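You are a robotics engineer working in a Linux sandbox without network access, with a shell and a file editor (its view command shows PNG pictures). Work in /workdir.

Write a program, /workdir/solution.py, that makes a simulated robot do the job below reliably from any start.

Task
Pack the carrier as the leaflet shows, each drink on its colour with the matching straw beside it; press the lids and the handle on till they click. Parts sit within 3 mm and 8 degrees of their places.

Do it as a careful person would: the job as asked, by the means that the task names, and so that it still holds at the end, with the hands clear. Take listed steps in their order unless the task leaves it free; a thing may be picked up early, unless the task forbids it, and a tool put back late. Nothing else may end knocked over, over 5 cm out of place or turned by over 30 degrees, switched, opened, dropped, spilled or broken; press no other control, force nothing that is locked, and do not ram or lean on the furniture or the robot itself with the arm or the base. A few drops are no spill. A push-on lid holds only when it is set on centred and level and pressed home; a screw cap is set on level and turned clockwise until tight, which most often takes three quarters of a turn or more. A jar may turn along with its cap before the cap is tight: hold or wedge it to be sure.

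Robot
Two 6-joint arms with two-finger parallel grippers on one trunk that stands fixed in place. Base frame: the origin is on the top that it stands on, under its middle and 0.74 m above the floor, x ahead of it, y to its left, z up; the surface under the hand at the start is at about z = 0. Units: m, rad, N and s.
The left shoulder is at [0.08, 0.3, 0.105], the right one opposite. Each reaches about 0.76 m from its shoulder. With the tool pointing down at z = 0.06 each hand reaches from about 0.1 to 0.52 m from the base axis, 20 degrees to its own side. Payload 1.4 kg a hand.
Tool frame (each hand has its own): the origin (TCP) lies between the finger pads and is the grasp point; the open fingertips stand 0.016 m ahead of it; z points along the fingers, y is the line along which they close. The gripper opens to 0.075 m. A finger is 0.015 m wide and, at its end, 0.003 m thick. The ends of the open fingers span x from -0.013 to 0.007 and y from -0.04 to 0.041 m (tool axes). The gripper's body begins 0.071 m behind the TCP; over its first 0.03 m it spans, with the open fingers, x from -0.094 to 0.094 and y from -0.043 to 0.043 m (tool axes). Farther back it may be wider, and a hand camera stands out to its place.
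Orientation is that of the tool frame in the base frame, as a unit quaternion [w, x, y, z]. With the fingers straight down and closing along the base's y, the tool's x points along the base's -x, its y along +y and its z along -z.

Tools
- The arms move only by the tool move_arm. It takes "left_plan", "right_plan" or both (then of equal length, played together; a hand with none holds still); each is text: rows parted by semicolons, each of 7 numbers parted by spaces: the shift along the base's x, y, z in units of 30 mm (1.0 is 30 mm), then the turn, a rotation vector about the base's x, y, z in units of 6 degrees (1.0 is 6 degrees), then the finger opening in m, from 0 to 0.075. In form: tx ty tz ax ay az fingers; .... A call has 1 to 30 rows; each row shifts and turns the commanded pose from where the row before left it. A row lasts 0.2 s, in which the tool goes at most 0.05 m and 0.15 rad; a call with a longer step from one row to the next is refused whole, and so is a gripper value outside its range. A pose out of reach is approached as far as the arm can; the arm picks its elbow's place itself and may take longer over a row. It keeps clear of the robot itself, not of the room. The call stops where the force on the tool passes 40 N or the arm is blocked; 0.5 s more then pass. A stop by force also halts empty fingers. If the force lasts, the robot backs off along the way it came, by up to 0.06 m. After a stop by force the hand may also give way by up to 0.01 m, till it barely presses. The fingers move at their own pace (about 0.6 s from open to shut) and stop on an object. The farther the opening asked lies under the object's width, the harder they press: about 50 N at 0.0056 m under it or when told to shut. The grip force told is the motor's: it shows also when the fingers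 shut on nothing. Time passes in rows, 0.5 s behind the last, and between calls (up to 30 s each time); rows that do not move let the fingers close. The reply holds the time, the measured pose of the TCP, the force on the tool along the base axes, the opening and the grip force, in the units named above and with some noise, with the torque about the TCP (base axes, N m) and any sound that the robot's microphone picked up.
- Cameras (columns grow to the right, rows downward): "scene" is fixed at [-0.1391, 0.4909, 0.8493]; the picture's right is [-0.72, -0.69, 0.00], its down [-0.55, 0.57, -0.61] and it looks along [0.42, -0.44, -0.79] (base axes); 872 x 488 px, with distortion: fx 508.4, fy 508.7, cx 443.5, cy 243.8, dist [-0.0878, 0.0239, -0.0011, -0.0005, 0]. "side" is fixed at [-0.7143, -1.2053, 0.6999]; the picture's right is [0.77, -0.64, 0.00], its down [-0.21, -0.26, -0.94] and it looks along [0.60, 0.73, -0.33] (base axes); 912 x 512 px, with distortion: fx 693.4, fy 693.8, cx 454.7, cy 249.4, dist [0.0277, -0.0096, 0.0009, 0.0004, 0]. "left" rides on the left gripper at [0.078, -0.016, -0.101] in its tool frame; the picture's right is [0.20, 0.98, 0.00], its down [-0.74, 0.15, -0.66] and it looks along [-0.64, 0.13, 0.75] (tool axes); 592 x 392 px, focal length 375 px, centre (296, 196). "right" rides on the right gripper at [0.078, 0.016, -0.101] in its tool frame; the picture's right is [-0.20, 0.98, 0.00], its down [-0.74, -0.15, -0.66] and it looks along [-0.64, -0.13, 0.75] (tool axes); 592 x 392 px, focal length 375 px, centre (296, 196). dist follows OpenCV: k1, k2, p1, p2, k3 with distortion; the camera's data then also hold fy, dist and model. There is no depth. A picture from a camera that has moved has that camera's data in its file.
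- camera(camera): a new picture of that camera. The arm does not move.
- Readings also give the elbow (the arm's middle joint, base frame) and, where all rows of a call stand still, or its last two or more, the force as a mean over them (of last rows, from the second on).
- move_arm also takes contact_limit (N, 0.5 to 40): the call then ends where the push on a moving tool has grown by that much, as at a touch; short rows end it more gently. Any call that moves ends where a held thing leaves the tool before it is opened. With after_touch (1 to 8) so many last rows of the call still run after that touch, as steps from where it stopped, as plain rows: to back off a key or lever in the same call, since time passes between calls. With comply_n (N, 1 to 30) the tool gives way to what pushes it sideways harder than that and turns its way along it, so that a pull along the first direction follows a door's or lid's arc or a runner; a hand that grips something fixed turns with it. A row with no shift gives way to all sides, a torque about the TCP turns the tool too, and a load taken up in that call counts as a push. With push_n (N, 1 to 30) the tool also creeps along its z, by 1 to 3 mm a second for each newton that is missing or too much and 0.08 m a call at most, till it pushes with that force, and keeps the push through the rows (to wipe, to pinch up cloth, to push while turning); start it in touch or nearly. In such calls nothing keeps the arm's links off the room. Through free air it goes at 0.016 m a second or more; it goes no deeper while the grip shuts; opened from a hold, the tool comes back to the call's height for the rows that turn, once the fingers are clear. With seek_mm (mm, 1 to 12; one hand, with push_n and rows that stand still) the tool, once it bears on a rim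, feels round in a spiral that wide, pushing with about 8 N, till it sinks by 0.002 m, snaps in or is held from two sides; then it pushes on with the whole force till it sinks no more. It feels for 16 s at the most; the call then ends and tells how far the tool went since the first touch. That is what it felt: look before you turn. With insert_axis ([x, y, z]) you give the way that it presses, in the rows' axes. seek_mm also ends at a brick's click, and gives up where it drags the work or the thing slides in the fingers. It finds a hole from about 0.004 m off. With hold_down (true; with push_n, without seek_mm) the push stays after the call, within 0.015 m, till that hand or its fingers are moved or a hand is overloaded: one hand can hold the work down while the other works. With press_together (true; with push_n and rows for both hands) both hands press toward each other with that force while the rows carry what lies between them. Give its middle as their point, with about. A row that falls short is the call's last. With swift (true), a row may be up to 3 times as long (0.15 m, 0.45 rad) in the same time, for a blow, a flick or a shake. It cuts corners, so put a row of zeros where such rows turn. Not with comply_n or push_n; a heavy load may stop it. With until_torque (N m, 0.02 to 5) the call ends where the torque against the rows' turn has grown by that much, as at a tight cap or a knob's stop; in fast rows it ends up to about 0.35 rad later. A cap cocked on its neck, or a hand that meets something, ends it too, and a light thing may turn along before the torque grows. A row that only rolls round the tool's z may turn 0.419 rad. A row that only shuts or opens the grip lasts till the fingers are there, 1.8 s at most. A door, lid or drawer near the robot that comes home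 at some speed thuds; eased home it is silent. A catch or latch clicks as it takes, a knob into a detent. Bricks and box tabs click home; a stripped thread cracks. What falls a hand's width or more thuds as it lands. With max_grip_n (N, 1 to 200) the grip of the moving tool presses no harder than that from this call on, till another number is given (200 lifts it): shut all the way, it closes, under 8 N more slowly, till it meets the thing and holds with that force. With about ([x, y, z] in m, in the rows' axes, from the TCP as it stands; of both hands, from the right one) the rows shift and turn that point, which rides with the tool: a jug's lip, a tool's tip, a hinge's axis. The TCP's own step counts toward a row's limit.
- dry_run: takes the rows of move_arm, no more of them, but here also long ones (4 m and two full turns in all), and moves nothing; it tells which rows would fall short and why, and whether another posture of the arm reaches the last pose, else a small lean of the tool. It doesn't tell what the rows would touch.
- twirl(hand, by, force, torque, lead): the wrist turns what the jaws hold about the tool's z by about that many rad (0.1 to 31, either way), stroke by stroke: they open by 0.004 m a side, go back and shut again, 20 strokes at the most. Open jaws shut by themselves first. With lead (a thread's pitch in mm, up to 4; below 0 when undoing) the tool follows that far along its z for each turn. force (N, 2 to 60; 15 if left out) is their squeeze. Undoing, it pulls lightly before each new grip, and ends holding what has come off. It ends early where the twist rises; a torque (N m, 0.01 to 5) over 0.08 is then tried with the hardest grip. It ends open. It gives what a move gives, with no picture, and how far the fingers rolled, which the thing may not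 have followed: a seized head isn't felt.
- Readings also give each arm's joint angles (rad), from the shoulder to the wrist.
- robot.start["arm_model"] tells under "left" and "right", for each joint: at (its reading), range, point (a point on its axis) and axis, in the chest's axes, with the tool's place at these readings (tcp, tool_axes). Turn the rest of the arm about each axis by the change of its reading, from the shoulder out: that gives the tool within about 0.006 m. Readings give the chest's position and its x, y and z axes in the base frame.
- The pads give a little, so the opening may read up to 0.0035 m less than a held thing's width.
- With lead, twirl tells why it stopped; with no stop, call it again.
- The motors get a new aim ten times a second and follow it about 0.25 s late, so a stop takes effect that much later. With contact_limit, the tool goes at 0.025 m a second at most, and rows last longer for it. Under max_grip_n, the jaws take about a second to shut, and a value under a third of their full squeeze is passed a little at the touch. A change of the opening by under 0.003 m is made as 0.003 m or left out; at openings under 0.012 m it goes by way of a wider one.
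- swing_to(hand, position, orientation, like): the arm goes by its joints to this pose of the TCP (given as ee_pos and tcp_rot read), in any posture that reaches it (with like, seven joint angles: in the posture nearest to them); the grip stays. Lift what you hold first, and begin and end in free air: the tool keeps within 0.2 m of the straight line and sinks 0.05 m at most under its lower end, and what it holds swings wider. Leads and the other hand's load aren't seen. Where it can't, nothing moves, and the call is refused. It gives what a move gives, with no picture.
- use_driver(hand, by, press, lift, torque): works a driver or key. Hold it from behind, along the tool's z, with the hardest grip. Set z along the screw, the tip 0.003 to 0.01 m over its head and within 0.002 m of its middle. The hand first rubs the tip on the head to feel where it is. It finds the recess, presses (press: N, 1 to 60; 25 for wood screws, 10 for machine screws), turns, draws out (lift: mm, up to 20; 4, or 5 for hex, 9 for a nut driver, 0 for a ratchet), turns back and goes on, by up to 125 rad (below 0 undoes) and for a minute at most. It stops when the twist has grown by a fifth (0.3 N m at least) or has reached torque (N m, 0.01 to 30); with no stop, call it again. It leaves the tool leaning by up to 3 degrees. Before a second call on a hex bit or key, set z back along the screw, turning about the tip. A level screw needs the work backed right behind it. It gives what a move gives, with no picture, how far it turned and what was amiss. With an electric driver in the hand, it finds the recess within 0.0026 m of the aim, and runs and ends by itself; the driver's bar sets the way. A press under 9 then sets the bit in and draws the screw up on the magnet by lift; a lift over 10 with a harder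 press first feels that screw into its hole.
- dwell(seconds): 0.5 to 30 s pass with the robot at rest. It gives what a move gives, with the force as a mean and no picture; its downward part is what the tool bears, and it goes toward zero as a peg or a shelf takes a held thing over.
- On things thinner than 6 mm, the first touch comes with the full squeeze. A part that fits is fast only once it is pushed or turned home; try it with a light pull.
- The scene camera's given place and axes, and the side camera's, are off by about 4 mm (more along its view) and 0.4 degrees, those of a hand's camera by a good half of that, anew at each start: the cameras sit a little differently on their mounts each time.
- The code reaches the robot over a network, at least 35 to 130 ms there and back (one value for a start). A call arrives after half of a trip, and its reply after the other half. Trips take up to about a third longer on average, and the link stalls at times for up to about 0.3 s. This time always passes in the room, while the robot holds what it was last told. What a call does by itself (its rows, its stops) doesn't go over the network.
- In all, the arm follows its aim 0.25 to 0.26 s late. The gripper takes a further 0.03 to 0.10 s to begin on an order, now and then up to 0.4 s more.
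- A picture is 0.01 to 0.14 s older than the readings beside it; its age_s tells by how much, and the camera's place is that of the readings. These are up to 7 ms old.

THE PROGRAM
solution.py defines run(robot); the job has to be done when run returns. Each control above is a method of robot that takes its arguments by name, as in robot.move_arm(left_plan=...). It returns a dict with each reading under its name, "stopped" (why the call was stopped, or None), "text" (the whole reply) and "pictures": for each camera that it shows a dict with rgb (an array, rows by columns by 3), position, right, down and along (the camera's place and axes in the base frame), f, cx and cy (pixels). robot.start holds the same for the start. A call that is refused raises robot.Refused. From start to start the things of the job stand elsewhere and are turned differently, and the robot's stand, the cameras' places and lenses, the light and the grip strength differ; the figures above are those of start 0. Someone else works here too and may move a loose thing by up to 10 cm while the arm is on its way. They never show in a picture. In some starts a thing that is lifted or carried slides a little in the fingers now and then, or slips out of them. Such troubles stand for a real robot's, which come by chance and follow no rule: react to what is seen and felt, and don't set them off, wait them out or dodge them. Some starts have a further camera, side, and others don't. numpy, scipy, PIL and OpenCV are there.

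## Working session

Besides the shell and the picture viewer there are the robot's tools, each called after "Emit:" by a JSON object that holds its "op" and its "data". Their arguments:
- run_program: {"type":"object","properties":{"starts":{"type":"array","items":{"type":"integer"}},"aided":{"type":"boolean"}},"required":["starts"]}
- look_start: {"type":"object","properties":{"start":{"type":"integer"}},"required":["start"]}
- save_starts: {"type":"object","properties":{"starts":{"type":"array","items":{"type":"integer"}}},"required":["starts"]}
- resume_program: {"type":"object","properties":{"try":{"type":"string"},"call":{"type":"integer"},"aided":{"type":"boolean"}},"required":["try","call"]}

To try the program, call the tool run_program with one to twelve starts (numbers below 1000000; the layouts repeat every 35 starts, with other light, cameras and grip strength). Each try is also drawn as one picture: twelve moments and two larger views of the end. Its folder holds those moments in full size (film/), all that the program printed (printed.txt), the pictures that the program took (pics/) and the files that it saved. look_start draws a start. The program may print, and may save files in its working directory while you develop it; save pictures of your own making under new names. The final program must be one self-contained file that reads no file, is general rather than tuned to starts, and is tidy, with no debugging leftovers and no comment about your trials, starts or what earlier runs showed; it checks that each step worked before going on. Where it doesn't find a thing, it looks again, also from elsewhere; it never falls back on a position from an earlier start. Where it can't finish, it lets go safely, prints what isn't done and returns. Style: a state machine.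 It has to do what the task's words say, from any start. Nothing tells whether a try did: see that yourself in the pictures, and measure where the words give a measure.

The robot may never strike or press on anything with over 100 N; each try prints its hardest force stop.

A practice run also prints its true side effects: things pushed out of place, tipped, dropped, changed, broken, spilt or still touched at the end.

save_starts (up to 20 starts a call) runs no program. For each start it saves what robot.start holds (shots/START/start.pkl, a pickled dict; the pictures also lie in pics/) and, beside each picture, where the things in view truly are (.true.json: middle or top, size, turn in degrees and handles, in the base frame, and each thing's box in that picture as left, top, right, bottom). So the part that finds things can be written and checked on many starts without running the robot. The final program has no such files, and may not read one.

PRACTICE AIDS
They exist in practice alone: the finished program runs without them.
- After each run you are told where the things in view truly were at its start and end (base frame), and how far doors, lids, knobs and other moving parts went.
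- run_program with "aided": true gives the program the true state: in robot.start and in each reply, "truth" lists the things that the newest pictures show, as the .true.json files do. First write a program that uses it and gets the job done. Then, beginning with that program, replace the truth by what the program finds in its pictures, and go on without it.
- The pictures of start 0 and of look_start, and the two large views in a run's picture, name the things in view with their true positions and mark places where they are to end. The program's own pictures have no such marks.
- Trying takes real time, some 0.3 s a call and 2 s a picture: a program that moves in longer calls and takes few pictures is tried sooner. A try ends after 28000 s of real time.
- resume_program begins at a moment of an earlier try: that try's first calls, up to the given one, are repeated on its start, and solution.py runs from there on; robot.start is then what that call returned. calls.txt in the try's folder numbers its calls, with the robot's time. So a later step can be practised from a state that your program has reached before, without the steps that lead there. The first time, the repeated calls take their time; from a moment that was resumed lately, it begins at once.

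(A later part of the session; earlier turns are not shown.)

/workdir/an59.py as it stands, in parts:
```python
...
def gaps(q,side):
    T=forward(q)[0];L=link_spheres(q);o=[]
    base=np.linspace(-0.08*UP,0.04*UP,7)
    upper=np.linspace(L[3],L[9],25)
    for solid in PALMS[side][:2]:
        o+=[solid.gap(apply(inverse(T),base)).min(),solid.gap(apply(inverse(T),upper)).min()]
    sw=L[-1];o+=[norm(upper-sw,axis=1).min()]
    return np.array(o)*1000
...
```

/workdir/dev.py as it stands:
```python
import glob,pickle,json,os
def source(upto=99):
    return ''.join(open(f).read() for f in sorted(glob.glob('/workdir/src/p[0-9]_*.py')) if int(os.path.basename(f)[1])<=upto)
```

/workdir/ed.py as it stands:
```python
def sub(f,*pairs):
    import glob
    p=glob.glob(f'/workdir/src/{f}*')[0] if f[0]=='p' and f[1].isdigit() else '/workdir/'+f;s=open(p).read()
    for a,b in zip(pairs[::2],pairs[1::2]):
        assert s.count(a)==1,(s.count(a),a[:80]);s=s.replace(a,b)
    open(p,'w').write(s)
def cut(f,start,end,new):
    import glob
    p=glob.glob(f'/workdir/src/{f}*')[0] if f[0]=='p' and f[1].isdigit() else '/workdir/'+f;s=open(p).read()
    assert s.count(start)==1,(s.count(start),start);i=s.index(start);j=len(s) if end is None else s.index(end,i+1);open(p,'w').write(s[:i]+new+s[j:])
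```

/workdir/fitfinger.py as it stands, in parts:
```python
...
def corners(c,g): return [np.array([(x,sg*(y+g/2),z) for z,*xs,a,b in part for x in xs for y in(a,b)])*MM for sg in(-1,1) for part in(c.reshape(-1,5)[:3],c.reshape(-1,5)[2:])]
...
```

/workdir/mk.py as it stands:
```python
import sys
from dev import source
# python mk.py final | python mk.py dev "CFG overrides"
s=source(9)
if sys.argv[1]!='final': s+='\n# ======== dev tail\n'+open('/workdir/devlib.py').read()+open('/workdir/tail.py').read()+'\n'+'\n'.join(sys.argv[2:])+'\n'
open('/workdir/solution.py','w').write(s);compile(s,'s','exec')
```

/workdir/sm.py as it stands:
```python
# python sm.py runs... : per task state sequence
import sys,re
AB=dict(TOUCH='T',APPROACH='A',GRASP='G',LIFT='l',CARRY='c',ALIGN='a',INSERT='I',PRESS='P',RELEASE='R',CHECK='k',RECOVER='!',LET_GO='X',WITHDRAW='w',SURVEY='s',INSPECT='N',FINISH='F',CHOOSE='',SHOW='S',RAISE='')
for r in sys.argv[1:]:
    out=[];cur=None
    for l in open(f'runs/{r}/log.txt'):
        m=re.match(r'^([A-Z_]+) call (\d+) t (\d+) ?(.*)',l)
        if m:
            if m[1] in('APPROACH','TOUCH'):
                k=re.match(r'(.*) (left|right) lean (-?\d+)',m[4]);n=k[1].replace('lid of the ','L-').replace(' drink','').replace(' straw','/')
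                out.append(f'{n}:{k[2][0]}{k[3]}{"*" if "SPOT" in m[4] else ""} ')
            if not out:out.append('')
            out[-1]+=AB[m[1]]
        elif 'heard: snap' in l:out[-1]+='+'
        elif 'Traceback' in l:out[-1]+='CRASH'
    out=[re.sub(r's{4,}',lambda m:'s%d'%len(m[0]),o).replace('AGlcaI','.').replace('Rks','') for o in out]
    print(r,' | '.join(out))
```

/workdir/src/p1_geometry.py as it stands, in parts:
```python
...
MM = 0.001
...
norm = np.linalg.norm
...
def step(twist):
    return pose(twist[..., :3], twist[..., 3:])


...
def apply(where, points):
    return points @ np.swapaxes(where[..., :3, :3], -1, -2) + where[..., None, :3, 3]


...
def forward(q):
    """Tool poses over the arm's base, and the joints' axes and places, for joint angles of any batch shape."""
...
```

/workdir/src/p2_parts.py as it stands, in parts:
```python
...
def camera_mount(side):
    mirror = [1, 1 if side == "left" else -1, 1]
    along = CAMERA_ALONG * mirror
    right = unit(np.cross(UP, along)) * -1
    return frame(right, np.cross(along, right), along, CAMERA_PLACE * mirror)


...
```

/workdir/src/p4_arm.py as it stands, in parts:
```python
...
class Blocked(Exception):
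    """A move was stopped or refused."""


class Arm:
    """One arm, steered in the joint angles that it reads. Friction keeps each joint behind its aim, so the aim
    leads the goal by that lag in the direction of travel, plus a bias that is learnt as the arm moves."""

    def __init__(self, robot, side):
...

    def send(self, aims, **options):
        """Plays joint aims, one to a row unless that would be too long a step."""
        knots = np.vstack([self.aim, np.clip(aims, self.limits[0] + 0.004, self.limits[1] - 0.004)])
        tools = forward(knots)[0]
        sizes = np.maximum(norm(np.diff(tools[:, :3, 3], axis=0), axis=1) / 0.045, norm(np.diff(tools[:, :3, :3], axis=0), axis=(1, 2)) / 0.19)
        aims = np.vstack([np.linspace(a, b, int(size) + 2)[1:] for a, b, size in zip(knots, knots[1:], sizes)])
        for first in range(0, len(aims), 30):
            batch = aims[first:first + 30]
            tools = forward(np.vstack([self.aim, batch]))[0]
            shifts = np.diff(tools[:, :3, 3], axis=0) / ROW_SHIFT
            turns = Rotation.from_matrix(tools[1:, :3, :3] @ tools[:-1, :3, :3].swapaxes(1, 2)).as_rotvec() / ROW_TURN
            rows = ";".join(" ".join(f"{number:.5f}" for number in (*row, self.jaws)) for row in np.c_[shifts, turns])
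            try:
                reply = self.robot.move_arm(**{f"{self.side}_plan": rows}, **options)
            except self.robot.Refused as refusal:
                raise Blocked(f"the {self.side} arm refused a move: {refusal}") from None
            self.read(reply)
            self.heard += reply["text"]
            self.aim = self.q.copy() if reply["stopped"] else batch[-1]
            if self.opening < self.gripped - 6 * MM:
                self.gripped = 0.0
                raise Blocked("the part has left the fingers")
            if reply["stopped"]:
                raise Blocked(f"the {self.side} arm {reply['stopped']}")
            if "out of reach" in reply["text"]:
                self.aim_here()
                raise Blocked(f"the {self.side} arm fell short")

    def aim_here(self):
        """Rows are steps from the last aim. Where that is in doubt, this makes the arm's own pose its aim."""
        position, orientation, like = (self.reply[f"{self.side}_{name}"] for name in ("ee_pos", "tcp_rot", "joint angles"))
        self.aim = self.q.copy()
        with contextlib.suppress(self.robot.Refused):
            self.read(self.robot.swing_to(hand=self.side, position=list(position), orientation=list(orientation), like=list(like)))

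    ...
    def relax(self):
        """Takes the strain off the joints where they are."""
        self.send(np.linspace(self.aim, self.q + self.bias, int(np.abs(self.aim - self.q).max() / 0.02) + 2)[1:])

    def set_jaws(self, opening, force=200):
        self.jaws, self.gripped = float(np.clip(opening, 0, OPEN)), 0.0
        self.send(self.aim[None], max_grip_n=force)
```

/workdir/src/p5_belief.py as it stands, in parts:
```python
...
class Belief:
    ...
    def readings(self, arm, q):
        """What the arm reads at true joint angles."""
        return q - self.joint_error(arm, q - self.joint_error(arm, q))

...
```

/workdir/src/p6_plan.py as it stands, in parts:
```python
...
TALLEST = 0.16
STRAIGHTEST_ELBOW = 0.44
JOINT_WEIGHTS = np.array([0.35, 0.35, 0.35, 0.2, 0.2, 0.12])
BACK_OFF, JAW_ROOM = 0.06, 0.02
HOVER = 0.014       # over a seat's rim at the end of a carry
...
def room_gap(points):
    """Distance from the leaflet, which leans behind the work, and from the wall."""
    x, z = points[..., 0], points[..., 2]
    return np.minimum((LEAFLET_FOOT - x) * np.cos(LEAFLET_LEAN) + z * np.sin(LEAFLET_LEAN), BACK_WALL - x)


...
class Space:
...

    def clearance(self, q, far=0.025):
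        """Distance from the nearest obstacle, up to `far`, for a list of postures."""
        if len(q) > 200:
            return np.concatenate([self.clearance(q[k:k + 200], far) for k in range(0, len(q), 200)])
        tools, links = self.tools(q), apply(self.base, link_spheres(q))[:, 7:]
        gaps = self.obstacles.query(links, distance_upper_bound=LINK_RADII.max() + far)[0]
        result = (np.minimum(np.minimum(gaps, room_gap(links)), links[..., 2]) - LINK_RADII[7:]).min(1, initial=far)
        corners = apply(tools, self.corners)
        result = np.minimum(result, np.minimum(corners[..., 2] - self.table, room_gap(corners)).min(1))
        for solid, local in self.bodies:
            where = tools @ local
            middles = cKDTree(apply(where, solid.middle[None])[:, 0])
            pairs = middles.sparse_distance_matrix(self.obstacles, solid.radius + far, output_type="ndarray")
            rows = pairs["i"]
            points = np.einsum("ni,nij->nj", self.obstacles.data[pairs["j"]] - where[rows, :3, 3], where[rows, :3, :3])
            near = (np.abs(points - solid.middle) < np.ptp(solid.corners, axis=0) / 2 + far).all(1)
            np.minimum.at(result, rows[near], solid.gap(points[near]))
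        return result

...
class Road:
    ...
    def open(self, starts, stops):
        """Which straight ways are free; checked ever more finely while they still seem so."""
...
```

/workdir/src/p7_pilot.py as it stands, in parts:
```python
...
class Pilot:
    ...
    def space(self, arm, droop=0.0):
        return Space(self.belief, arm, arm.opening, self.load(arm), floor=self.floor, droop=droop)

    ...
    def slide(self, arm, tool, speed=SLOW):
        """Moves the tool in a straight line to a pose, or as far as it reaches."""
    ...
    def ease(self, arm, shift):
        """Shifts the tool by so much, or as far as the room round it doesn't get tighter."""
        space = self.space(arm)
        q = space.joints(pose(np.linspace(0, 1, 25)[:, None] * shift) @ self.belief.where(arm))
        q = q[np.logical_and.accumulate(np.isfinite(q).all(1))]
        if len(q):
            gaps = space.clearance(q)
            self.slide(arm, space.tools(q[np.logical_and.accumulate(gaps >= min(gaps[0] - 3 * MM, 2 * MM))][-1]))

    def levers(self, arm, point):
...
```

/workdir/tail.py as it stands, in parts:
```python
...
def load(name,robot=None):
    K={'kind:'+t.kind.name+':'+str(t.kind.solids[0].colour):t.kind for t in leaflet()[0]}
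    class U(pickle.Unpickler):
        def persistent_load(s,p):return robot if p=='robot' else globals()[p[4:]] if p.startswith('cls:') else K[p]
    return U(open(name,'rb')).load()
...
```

```bash
cd /workdir && cat > e16.py <<'E'
from ed import *
sub('p6','STRAIGHTEST_ELBOW = 0.44\n','STRAIGHTEST_ELBOW = 0.44\nCAMERA_KEEP_OFF = 0.073     # the robot brings a hand\'s camera no nearer to the axis of its upper arm\n',
'''    def clearance(self, q, far=0.025):
''','''    def camera_gap(self, q):
        """How much nearer the hand's camera may come to the upper arm. The robot judges that by the angles it reads."""
        tools, _, places = forward(self.belief.readings(self.arm, q))
        upper_arm = np.linspace(places[:, 1], places[:, 2], 14, axis=1)
        return norm(upper_arm - apply(tools, self.arm.mount[None, :3, 3]), axis=2).min(1) - CAMERA_KEEP_OFF

    def clearance(self, q, far=0.025):
''',
'''        result = np.minimum(result, np.minimum(corners[..., 2] - self.table, room_gap(corners)).min(1))
''','''        result = np.min([result, self.camera_gap(q), np.minimum(corners[..., 2] - self.table, room_gap(corners)).min(1)], axis=0)
''')
sub('p4','''    def send(self, aims, **options):
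        """Plays joint aims, one to a row unless that would be too long a step."""
''','''    def send(self, aims, must_arrive=True, **options):
        """Plays joint aims, one to a row unless that would be too long a step."""
''','''                self.aim_here()
                raise Blocked(f"the {self.side} arm fell short")
''','''                self.aim_here()
                if must_arrive:
                    raise Blocked(f"the {self.side} arm fell short")
''','''/ 0.02) + 2)[1:])''','''/ 0.02) + 2)[1:], must_arrive=False)''',
'''self.send(self.aim[None], max_grip_n=force)''','''self.send(self.aim[None], must_arrive=False, max_grip_n=force)''')
E
python e16.py && cp tplan_out.txt tplan_old.txt && (OMP_NUM_THREADS=1 timeout 560 python tplan.py $(seq 0 13) 15 16 17 > tplan_a.txt 2>&1 & OMP_NUM_THREADS=1 timeout 560 python tplan.py $(seq 18 34) 49 > tplan_b.txt 2>&1; wait) ; cat tplan_a.txt tplan_b.txt > tplan_out.txt; diff <(sed 's/ [0-9]*s$//' tplan_old.txt) <(sed 's/ [0-9]*s$//' tplan_out.txt); grep -c NONE tplan_out.txt
```

```text
33c33
< 33  |dri l15 l7 l15 l7 |lid r15 r22 r30 r22 |bot l-15@43 |ice l15@68 |str r22@135 r22@135 r38@100 r22@115 |han r22@0x
---
> 33  |dri l15 l7 l15 l7 |lid r15 r22 r30 r22 |bot l-15@43 |ice l15@68 |str r22@135 r-15@70 r38@100 r22@115 |han r22@0x
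34a35
> 49  |dri l15 l7 l30 l15 |lid r22 r22 r15 r15 |bot l-7@43 |ice l15@68 |str r22@135 r30@135 r22@115 r38@100 |han r38@0x
0
```

```bash
cd /workdir && ls runs/021_start60/st | grep "^02[56]" | head; python mk.py dev "MAX_REC=25" "RESUME='/workdir/runs/021_start60/st/0259_RECOVER.pkl'" "STOP_STEP=3"
```

```text
0250_APPROACH.pkl
0250_CHOOSE.pkl
0250_SURVEY.pkl
0259_RECOVER.pkl
0261_RECOVER.pkl
0263_RECOVER.pkl
0265_RECOVER.pkl
0267_RECOVER.pkl
0269_RECOVER.pkl
```

Emit:
{"op": "resume_program", "data": {"try": "021_start60", "call": 259, "aided": true}}

```text
start 60: the program ran to its end; ended at 564 s after 155 calls; force stops 0; side effects: none; picture: runs/022_start60/film.png
truly, at the start (base frame, m): cup carrier middle [0.315, 0.067, 0.022], turned 16.0 degrees; jelly drink middle [0.262, 0.302, 0.046], turned -89.0 degrees; wide straw middle [0.47, -0.285, 0.078], turned -90.0 degrees; jelly drink middle [0.345, 0.419, 0.046], turned -89.0 degrees; wide straw middle [0.47, -0.195, 0.078], turned -90.0 degrees; jelly drink middle [0.347, 0.304, 0.046], turned -89.0 degrees; wide straw middle [0.47, -0.33, 0.078], turned -90.0 degrees; jelly drink middle [0.26, 0.417, 0.046], turned -89.0 degrees; wide straw middle [0.47, -0.241, 0.078], turned -90.0 degrees; tall ice pack middle [0.44, 0.421, 0.038], turned -89.0 degrees; syrup bottle middle [0.442, 0.306, 0.039], turned -89.0 degrees; drink lid middle [0.265, -0.207, 0.014], turned -90.0 degrees; drink lid middle [0.265, -0.295, 0.014], turned -90.0 degrees; drink lid middle [0.36, -0.207, 0.014], turned -90.0 degrees; drink lid middle [0.36, -0.295, 0.014], turned -90.0 degrees; carrier handle middle [0.38, -0.38, 0.074], turned -90.0 degrees
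truly, at the end (base frame, m): cup carrier middle [0.315, 0.067, 0.022], turned 16.0 degrees; jelly drink middle [0.243, 0.093, 0.05], turned -133.0 degrees; wide straw middle [0.47, -0.285, 0.078], turned -90.0 degrees; jelly drink middle [0.361, 0.125, 0.05], turned -148.0 degrees; wide straw middle [0.47, -0.195, 0.078], turned -90.0 degrees; jelly drink middle [0.268, 0.01, 0.05], turned -147.0 degrees; wide straw middle [0.47, -0.33, 0.078], turned -90.0 degrees; jelly drink middle [0.384, 0.043, 0.05], turned -164.0 degrees; wide straw middle [0.47, -0.241, 0.078], turned -90.0 degrees; tall ice pack middle [0.44, 0.421, 0.038], turned -89.0 degrees; syrup bottle middle [0.442, 0.306, 0.039], turned -89.0 degrees; drink lid middle [0.361, 0.125, 0.097], turned -43.0 degrees; drink lid middle [0.243, 0.093, 0.097], turned -24.0 degrees; drink lid middle [0.384, 0.043, 0.097], turned -41.0 degrees; drink lid middle [0.36, -0.295, 0.014], turned -90.0 degrees; carrier handle middle [0.38, -0.38, 0.074], turned -90.0 degrees
lid of the yellow drink: the right arm fell short
lid of the yellow drink: the right arm fell short
lid of the yellow drink: the right arm fell short
lid of the yellow drink: the right arm fell short
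lid of the yellow drink: the right arm fell short
lid of the yellow drink: the right arm fell short
lid of the yellow drink: the right arm fell short
lid of the yellow drink: the right arm fell short
lid of the yellow drink: the right arm fell short
lid of the yellow drink: the right arm fell short
lid of the yellow drink: the right arm fell short
lid of the yellow drink: the right arm fell short
lid of the yellow drink: the right arm fell short
lid of the yellow drink: the right arm fell short
lid of the yellow drink: the right arm fell short
lid of the yellow drink: the right arm fell short
lid of the yellow drink: the right arm fell short
lid of the yellow drink: the right arm fell short
lid of the pink drink: the left arm fell short
not done: lid of the yellow drink
not done: bottle
not done: ice pack
not done: green straw
not done: blue straw
not done: yellow straw
not done: pink straw
not done: handle
done 7 calls 414 looks 83
```

```bash
cd /workdir && python sm.py 022_start60; grep -v "^     " runs/022_start60/log.txt | cut -c1-250 | head -70; cat > an63.py <<'E'
from rp import *
np.set_printoptions(precision=3,suppress=True,linewidth=200)
C=pickle.load(open(f'runs/{sys.argv[1]}/calls.pkl','rb'))
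def gap(q,side):
    T,_,P=forward(q);return norm(np.linspace(P[1],P[2],30)-(T@camera_mount(side))[:3,3],axis=1).min()*1000
for c in C:
    if int(sys.argv[2])<=c['n']<=int(sys.argv[3]): print(c['n'],c['side'],c['rows'],c['state'],'q',c['q'],'aim',c['aim'],'tcp',forward(c['q'])[0][:3,3],'op',c['op'],'gap %.0f %.0f'%(gap(c['q'],c['side']),gap(c['aim'],c['side'])))
E
OMP_NUM_THREADS=1 python an63.py 022_start60 259 300
```

```text
022_start60 !!!!!!!!!!!!!!!!!!!s | L-pink:r15 .wa!scaIP+ | bottle:l15 A
resume
RECOVER call 259 t 0 lid of the yellow drink right lean 15 grip (0, 0, 28)  op 59.0
   TEXT None ["right hand out of reach, approached as far as the arm can: row 1 (row 1: the arm would meet the robot's body; short by 0.004 m and 0.017 rad)"]
   TEXT None ["right hand out of reach, approached as far as the arm can: row 1 (row 1: the arm would meet the robot's body; short by 0.005 m and 0.017 rad)"]
SETBACK the right arm fell short
RECOVER call 264 t 405 lid of the yellow drink right lean 15 grip (0, 0, 28)  op 69.0
   TEXT None ["right hand out of reach, approached as far as the arm can: row 1 (row 1: the arm would meet the robot's body; short by 0.004 m and 0.017 rad)"]
   TEXT None ["right hand out of reach, approached as far as the arm can: row 1 (row 1: the arm would meet the robot's body; short by 0.005 m and 0.017 rad)"]
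SETBACK the right arm fell short
RECOVER call 269 t 410 lid of the yellow drink right lean 15 grip (0, 0, 28)  op 75.0
   TEXT None ["right hand out of reach, approached as far as the arm can: row 1 (row 1: the arm would meet the robot's body; short by 0.005 m and 0.017 rad)"]
   TEXT None ["right hand out of reach, approached as far as the arm can: row 1 (row 1: the arm would meet the robot's body; short by 0.005 m and 0.017 rad)"]
SETBACK the right arm fell short
RECOVER call 274 t 414 lid of the yellow drink right lean 15 grip (0, 0, 28)  op 75.0
   TEXT None ["right hand out of reach, approached as far as the arm can: row 1 (row 1: the arm would meet the robot's body; short by 0.005 m and 0.017 rad)"]
   TEXT None ["right hand out of reach, approached as far as the arm can: row 1 (row 1: the arm would meet the robot's body; short by 0.005 m and 0.017 rad)"]
SETBACK the right arm fell short
RECOVER call 279 t 418 lid of the yellow drink right lean 15 grip (0, 0, 28)  op 75.0
   TEXT None ["right hand out of reach, approached as far as the arm can: row 1 (row 1: the arm would meet the robot's body; short by 0.005 m and 0.017 rad)"]
   TEXT None ["right hand out of reach, approached as far as the arm can: row 1 (row 1: the arm would meet the robot's body; short by 0.005 m and 0.017 rad)"]
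SETBACK the right arm fell short
RECOVER call 284 t 422 lid of the yellow drink right lean 15 grip (0, 0, 28)  op 75.0
   TEXT None ["right hand out of reach, approached as far as the arm can: row 1 (row 1: the arm would meet the robot's body; short by 0.005 m and 0.017 rad)"]
   TEXT None ["right hand out of reach, approached as far as the arm can: row 1 (row 1: the arm would meet the robot's body; short by 0.004 m and 0.017 rad)"]
SETBACK the right arm fell short
RECOVER call 289 t 426 lid of the yellow drink right lean 15 grip (0, 0, 28)  op 75.0
   TEXT None ["right hand out of reach, approached as far as the arm can: row 1 (row 1: the arm would meet the robot's body; short by 0.004 m and 0.017 rad)"]
   TEXT None ["right hand out of reach, approached as far as the arm can: row 1 (row 1: the arm would meet the robot's body; short by 0.004 m and 0.017 rad)"]
SETBACK the right arm fell short
RECOVER call 294 t 430 lid of the yellow drink right lean 15 grip (0, 0, 28)  op 75.0
   TEXT None ["right hand out of reach, approached as far as the arm can: row 1 (row 1: the arm would meet the robot's body; short by 0.003 m and 0.017 rad)"]
   TEXT None ["right hand out of reach, approached as far as the arm can: row 1 (row 1: the arm would meet the robot's body; short by 0.003 m and 0.017 rad)"]
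SETBACK the right arm fell short
RECOVER call 299 t 434 lid of the yellow drink right lean 15 grip (0, 0, 28)  op 75.0
   TEXT None ["right hand out of reach, approached as far as the arm can: row 1 (row 1: the arm would meet the robot's body; short by 0.005 m and 0.017 rad)"]
   TEXT None ["right hand out of reach, approached as far as the arm can: row 1 (row 1: the arm would meet the robot's body; short by 0.003 m and 0.017 rad)"]
SETBACK the right arm fell short
RECOVER call 304 t 438 lid of the yellow drink right lean 15 grip (0, 0, 28)  op 75.0
   TEXT None ["right hand out of reach, approached as far as the arm can: row 1 (row 1: the arm would meet the robot's body; short by 0.004 m and 0.017 rad)"]
   TEXT None ["right hand out of reach, approached as far as the arm can: row 1 (row 1: the arm would meet the robot's body; short by 0.004 m and 0.017 rad)"]
SETBACK the right arm fell short
RECOVER call 309 t 442 lid of the yellow drink right lean 15 grip (0, 0, 28)  op 75.0
   TEXT None ["right hand out of reach, approached as far as the arm can: row 1 (row 1: the arm would meet the robot's body; short by 0.004 m and 0.017 rad)"]
   TEXT None ["right hand out of reach, approached as far as the arm can: row 1 (row 1: the arm would meet the robot's body; short by 0.003 m and 0.017 rad)"]
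SETBACK the right arm fell short
RECOVER call 314 t 446 lid of the yellow drink right lean 15 grip (0, 0, 28)  op 75.0
   TEXT None ["right hand out of reach, approached as far as the arm can: row 1 (row 1: the arm would meet the robot's body; short by 0.005 m and 0.017 rad)"]
   TEXT None ["right hand out of reach, approached as far as the arm can: row 1 (row 1: the arm would meet the robot's body; short by 0.005 m and 0.017 rad)"]
SETBACK the right arm fell short
RECOVER call 319 t 450 lid of the yellow drink right lean 15 grip (0, 0, 28)  op 75.0
   TEXT None ["right hand out of reach, approached as far as the arm can: row 1 (row 1: the arm would meet the robot's body; short by 0.004 m and 0.017 rad)"]
   TEXT None ["right hand out of reach, approached as far as the arm can: row 1 (row 1: the arm would meet the robot's body; short by 0.004 m and 0.017 rad)"]
SETBACK the right arm fell short
RECOVER call 324 t 454 lid of the yellow drink right lean 15 grip (0, 0, 28)  op 75.0
   TEXT None ["right hand out of reach, approached as far as the arm can: row 1 (row 1: the arm would meet the robot's body; short by 0.004 m and 0.017 rad)"]
   TEXT None ["right hand out of reach, approached as far as the arm can: row 1 (row 1: the arm would meet the robot's body; short by 0.005 m and 0.017 rad)"]
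SETBACK the right arm fell short
RECOVER call 329 t 458 lid of the yellow drink right lean 15 grip (0, 0, 28)  op 75.0
   TEXT None ["right hand out of reach, approached as far as the arm can: row 1 (row 1: the arm would meet the robot's body; short by 0.004 m and 0.017 rad)"]
   TEXT None ["right hand out of reach, approached as far as the arm can: row 1 (row 1: the arm would meet the robot's body; short by 0.004 m and 0.017 rad)"]
SETBACK the right arm fell short
RECOVER call 334 t 462 lid of the yellow drink right lean 15 grip (0, 0, 28)  op 75.0
   TEXT None ["right hand out of reach, approached as far as the arm can: row 1 (row 1: the arm would meet the robot's body; short by 0.005 m and 0.017 rad)"]
   TEXT None ["right hand out of reach, approached as far as the arm can: row 1 (row 1: the arm would meet the robot's body; short by 0.005 m and 0.017 rad)"]
SETBACK the right arm fell short
RECOVER call 339 t 466 lid of the yellow drink right lean 15 grip (0, 0, 28)  op 75.0
   TEXT None ["right hand out of reach, approached as far as the arm can: row 1 (row 1: the arm would meet the robot's body; short by 0.004 m and 0.017 rad)"]
   TEXT None ["right hand out of reach, approached as far as the arm can: row 1 (row 1: the arm would meet the robot's body; short by 0.004 m and 0.017 rad)"]
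SETBACK the right arm fell short
RECOVER call 344 t 470 lid of the yellow drink right lean 15 grip (0, 0, 28)  op 75.0
261 right 1 RECOVER q [ 0.055 -0.384  2.422  0.84  -0.018  0.023] aim [ 0.055 -0.385  2.422  0.841 -0.018  0.023] tcp [ 0.187  0.008 -0.055] op 0.059 gap 71 72
262 right 1 RECOVER q [ 0.056 -0.384  2.422  0.84  -0.017  0.023] aim [ 0.055 -0.385  2.422  0.841 -0.018  0.023] tcp [ 0.187  0.009 -0.055] op 0.069 gap 72 72
264 right 12 RECOVER q [ 0.055 -0.395  2.422  0.841 -0.018  0.023] aim [ 0.055 -0.394  2.422  0.841 -0.018  0.023] tcp [ 0.187  0.008 -0.054] op 0.069 gap 71 71
266 right 1 RECOVER q [ 0.055 -0.395  2.422  0.841 -0.018  0.023] aim [ 0.054 -0.395  2.422  0.841 -0.018  0.023] tcp [ 0.187  0.008 -0.054] op 0.069 gap 71 71
267 right 1 RECOVER q [ 0.055 -0.395  2.422  0.841 -0.018  0.023] aim [ 0.054 -0.395  2.422  0.841 -0.018  0.023] tcp [ 0.187  0.008 -0.054] op 0.075 gap 71 71
269 right 12 RECOVER q [ 0.055 -0.401  2.422  0.841 -0.018  0.023] aim [ 0.055 -0.401  2.422  0.841 -0.018  0.023] tcp [ 0.187  0.008 -0.053] op 0.075 gap 71 71
271 right 1 RECOVER q [ 0.055 -0.401  2.422  0.841 -0.018  0.023] aim [ 0.054 -0.403  2.423  0.84  -0.017  0.023] tcp [ 0.187  0.008 -0.053] op 0.075 gap 71 71
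272 right 1 RECOVER q [ 0.055 -0.401  2.422  0.841 -0.018  0.023] aim [ 0.054 -0.403  2.423  0.84  -0.017  0.023] tcp [ 0.187  0.008 -0.053] op 0.075 gap 71 71
274 right 12 RECOVER q [ 0.055 -0.401  2.422  0.841 -0.018  0.023] aim [ 0.054 -0.403  2.423  0.84  -0.018  0.023] tcp [ 0.187  0.008 -0.053] op 0.075 gap 71 71
276 right 1 RECOVER q [ 0.055 -0.401  2.422  0.841 -0.018  0.023] aim [ 0.054 -0.402  2.423  0.84  -0.018  0.023] tcp [ 0.187  0.008 -0.053] op 0.075 gap 71 71
277 right 1 RECOVER q [ 0.055 -0.401  2.422  0.841 -0.018  0.023] aim [ 0.054 -0.402  2.423  0.84  -0.018  0.023] tcp [ 0.187  0.008 -0.053] op 0.075 gap 71 71
279 right 12 RECOVER q [ 0.055 -0.401  2.422  0.841 -0.018  0.023] aim [ 0.054 -0.403  2.423  0.84  -0.018  0.023] tcp [ 0.187  0.008 -0.053] op 0.075 gap 71 71
281 right 1 RECOVER q [ 0.055 -0.401  2.422  0.841 -0.018  0.023] aim [ 0.054 -0.402  2.423  0.84  -0.018  0.023] tcp [ 0.187  0.008 -0.053] op 0.075 gap 71 71
282 right 1 RECOVER q [ 0.055 -0.401  2.422  0.841 -0.018  0.023] aim [ 0.054 -0.402  2.423  0.84  -0.018  0.023] tcp [ 0.187  0.008 -0.053] op 0.075 gap 71 71
284 right 12 RECOVER q [ 0.055 -0.411  2.422  0.841 -0.018  0.023] aim [ 0.055 -0.411  2.421  0.842 -0.018  0.023] tcp [ 0.188  0.008 -0.051] op 0.075 gap 71 71
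286 right 1 RECOVER q [ 0.055 -0.411  2.422  0.841 -0.018  0.023] aim [ 0.054 -0.411  2.422  0.841 -0.017  0.023] tcp [ 0.188  0.008 -0.051] op 0.075 gap 71 71
287 right 1 RECOVER q [ 0.055 -0.411  2.422  0.841 -0.018  0.023] aim [ 0.054 -0.411  2.422  0.841 -0.017  0.023] tcp [ 0.188  0.008 -0.051] op 0.075 gap 71 71
289 right 12 RECOVER q [ 0.056 -0.422  2.421  0.842 -0.019  0.023] aim [ 0.055 -0.419  2.421  0.842 -0.02   0.023] tcp [ 0.189  0.008 -0.049] op 0.075 gap 72 72
291 right 1 RECOVER q [ 0.057 -0.422  2.421  0.842 -0.02   0.023] aim [ 0.055 -0.423  2.422  0.841 -0.02   0.023] tcp [ 0.189  0.008 -0.049] op 0.075 gap 72 71
292 right 1 RECOVER q [ 0.057 -0.422  2.421  0.842 -0.02   0.023] aim [ 0.055 -0.423  2.422  0.841 -0.02   0.023] tcp [ 0.189  0.008 -0.049] op 0.075 gap 72 71
294 right 12 RECOVER q [ 0.059 -0.431  2.421  0.841 -0.019  0.024] aim [ 0.058 -0.424  2.421  0.842 -0.019  0.023] tcp [ 0.189  0.009 -0.047] op 0.075 gap 72 72
296 right 1 RECOVER q [ 0.058 -0.431  2.421  0.841 -0.019  0.023] aim [ 0.059 -0.431  2.421  0.841 -0.019  0.024] tcp [ 0.189  0.009 -0.047] op 0.075 gap 72 72
297 right 1 RECOVER q [ 0.058 -0.431  2.421  0.841 -0.019  0.023] aim [ 0.059 -0.431  2.421  0.841 -0.019  0.024] tcp [ 0.189  0.009 -0.047] op 0.075 gap 72 72
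299 right 12 RECOVER q [ 0.059 -0.442  2.421  0.842 -0.02   0.024] aim [ 0.059 -0.443  2.421  0.842 -0.019  0.024] tcp [ 0.19   0.009 -0.045] op 0.075 gap 72 72
```

```bash
cd /workdir && cat > e17.py <<'E'
from ed import *
sub('p4','''    """A move was stopped or refused."""

''','''    """A move was stopped or refused."""


class FellShort(Blocked):
    """The robot went only part of the way, to keep clear of itself or within its reach."""

''','def send(self, aims, must_arrive=True, **options):','def send(self, aims, **options):',
'''                if must_arrive:
                    raise Blocked(f"the {self.side} arm fell short")
''','''                raise FellShort(f"the {self.side} arm fell short")
''',
'''        self.send(np.linspace(self.aim, self.q + self.bias, int(np.abs(self.aim - self.q).max() / 0.02) + 2)[1:], must_arrive=False)''',
'''        with contextlib.suppress(FellShort):
            self.send(np.linspace(self.aim, self.q + self.bias, int(np.abs(self.aim - self.q).max() / 0.02) + 2)[1:])''',
'''        self.send(self.aim[None], must_arrive=False, max_grip_n=force)''','''        with contextlib.suppress(FellShort):
            self.send(self.aim[None], max_grip_n=force)''')
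sub('p7','''            self.slide(arm, space.tools(q[np.logical_and.accumulate(gaps >= min(gaps[0] - 3 * MM, 2 * MM))][-1]))
''','''            with contextlib.suppress(FellShort):
                self.slide(arm, space.tools(q[np.logical_and.accumulate(gaps >= min(gaps[0] - 3 * MM, 2 * MM))][-1]))
''')
E
python e17.py; python mk.py dev "MAX_REC=25" "RESUME='/workdir/runs/021_start60/st/0259_RECOVER.pkl'" "STOP_STEP=3"; grep -n -B3 -A3 "left hand out" runs/022_start60/log.txt | cut -c1-250;  OMP_NUM_THREADS=1 python an63.py 022_start60 360 400 | grep left
```

```text
160-     lid 1 n 123 sup 0.93 nis 2 [ 0.4  0.2 -0.1] [-0.  -0.1  0. ]
161-     lid 4 n 102 sup 0.99 nis 1 [ 0.2 -0.1  0.2] [ 0.1 -0.3 -0. ]
162-  look 79 left 0.5s part lid 4 seen 1 true [244.  85. 106.] tilt 0 yaw -43.0 err-vs-host [-0.2  0.4 -0.5] | off [-1.2 -7.7  8.9] tilt 0.4 doubt [0.4 0.4 0.4] missing [] unknown 0
163:   TEXT None ['left hand out of reach, approached as far as the arm can: row 5 (row 5: joint 6 at its end (1 is at the shoulder); short by 0.029 m and 0.105 rad)']
164-SETBACK the left arm fell short
165-RECOVER call 388 t 530 lid of the pink drink right lean 15 grip (0, 0, 28)  op 39.8
166-SURVEY call 390 t 532 lid of the pink drink right lean 15 grip (0, 0, 28)  op 39.8
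383 left 20 ALIGN q [-0.998 -1.415  2.196  1.182  0.778 -1.339] aim [-1.038 -1.413  2.197  1.211  0.826 -1.37 ] tcp [ 0.122 -0.03   0.163] op 0.0515 gap 181 177
384 left 9 ALIGN q [-1.649 -1.218  2.351  1.191  0.703 -1.737] aim [-1.672 -1.209  2.362  1.209  0.717 -1.771] tcp [ 0.063 -0.146  0.098] op 0.0515 gap 189 186
385 left 3 ALIGN q [-1.667 -1.075  2.354  1.22   0.707 -1.777] aim [-1.673 -1.067  2.37   1.231  0.718 -1.783] tcp [ 0.061 -0.156  0.076] op 0.0515 gap 187 181
388 left 9 ALIGN q [-1.607 -1.203  2.183  1.172  0.811 -1.705] aim [-1.597 -1.203  2.182  1.177  0.804 -1.703] tcp [ 0.086 -0.134  0.165] op 0.0515 gap 229 228
391 left 8 CARRY q [-1.035 -1.277  2.099  1.211  0.651 -1.67 ] aim [-1.008 -1.285  2.088  1.223  0.623 -1.669] tcp [ 0.116 -0.066  0.187] op 0.0515 gap 243 244
392 left 20 CARRY q [ 0.959 -0.365  1.664  0.765  0.017  0.014] aim [ 0.958 -0.357  1.641  0.751  0.011  0.024] tcp [0.19  0.278 0.218] op 0.0515 gap 249 254
```

Emit:
{"op": "resume_program", "data": {"try": "021_start60", "call": 259, "aided": true}}

```text
start 60: the program ran to its end; ended at 692 s after 214 calls; force stops 0; side effects: none; picture: runs/023_start60/film.png
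truly, at the start (base frame, m): cup carrier middle [0.315, 0.067, 0.022], turned 16.0 degrees; jelly drink middle [0.262, 0.302, 0.046], turned -89.0 degrees; wide straw middle [0.47, -0.285, 0.078], turned -90.0 degrees; jelly drink middle [0.345, 0.419, 0.046], turned -89.0 degrees; wide straw middle [0.47, -0.195, 0.078], turned -90.0 degrees; jelly drink middle [0.347, 0.304, 0.046], turned -89.0 degrees; wide straw middle [0.47, -0.33, 0.078], turned -90.0 degrees; jelly drink middle [0.26, 0.417, 0.046], turned -89.0 degrees; wide straw middle [0.47, -0.241, 0.078], turned -90.0 degrees; tall ice pack middle [0.44, 0.421, 0.038], turned -89.0 degrees; syrup bottle middle [0.442, 0.306, 0.039], turned -89.0 degrees; drink lid middle [0.265, -0.207, 0.014], turned -90.0 degrees; drink lid middle [0.265, -0.295, 0.014], turned -90.0 degrees; drink lid middle [0.36, -0.207, 0.014], turned -90.0 degrees; drink lid middle [0.36, -0.295, 0.014], turned -90.0 degrees; carrier handle middle [0.38, -0.38, 0.074], turned -90.0 degrees
truly, at the end (base frame, m): cup carrier middle [0.315, 0.067, 0.022], turned 16.0 degrees; jelly drink middle [0.243, 0.092, 0.05], turned -134.0 degrees; wide straw middle [0.47, -0.285, 0.078], turned -90.0 degrees; jelly drink middle [0.361, 0.125, 0.05], turned -148.0 degrees; wide straw middle [0.47, -0.195, 0.078], turned -90.0 degrees; jelly drink middle [0.268, 0.01, 0.05], turned -147.0 degrees; wide straw middle [0.47, -0.33, 0.078], turned -90.0 degrees; jelly drink middle [0.384, 0.043, 0.05], turned -164.0 degrees; wide straw middle [0.47, -0.241, 0.078], turned -90.0 degrees; tall ice pack middle [0.44, 0.421, 0.038], turned -89.0 degrees; syrup bottle middle [0.442, 0.306, 0.039], turned -89.0 degrees; drink lid middle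 [0.361, 0.125, 0.097], turned -43.0 degrees; drink lid middle [0.268, 0.01, 0.097], turned -27.0 degrees; drink lid middle [0.384, 0.043, 0.097], turned -41.0 degrees; drink lid middle [0.243, 0.092, 0.097], turned -13.0 degrees; carrier handle middle [0.38, -0.38, 0.074], turned -90.0 degrees
lid of the yellow drink: the right arm fell short
lid of the yellow drink: the right arm fell short
lid of the pink drink: the right arm fell short
lid of the pink drink: the right arm fell short
lid of the pink drink: the right arm fell short
lid of the yellow drink: the right arm fell short
lid of the yellow drink: the right arm fell short
not done: bottle
not done: ice pack
not done: green straw
not done: blue straw
not done: yellow straw
not done: pink straw
not done: handle
done 8 calls 473 looks 109
```

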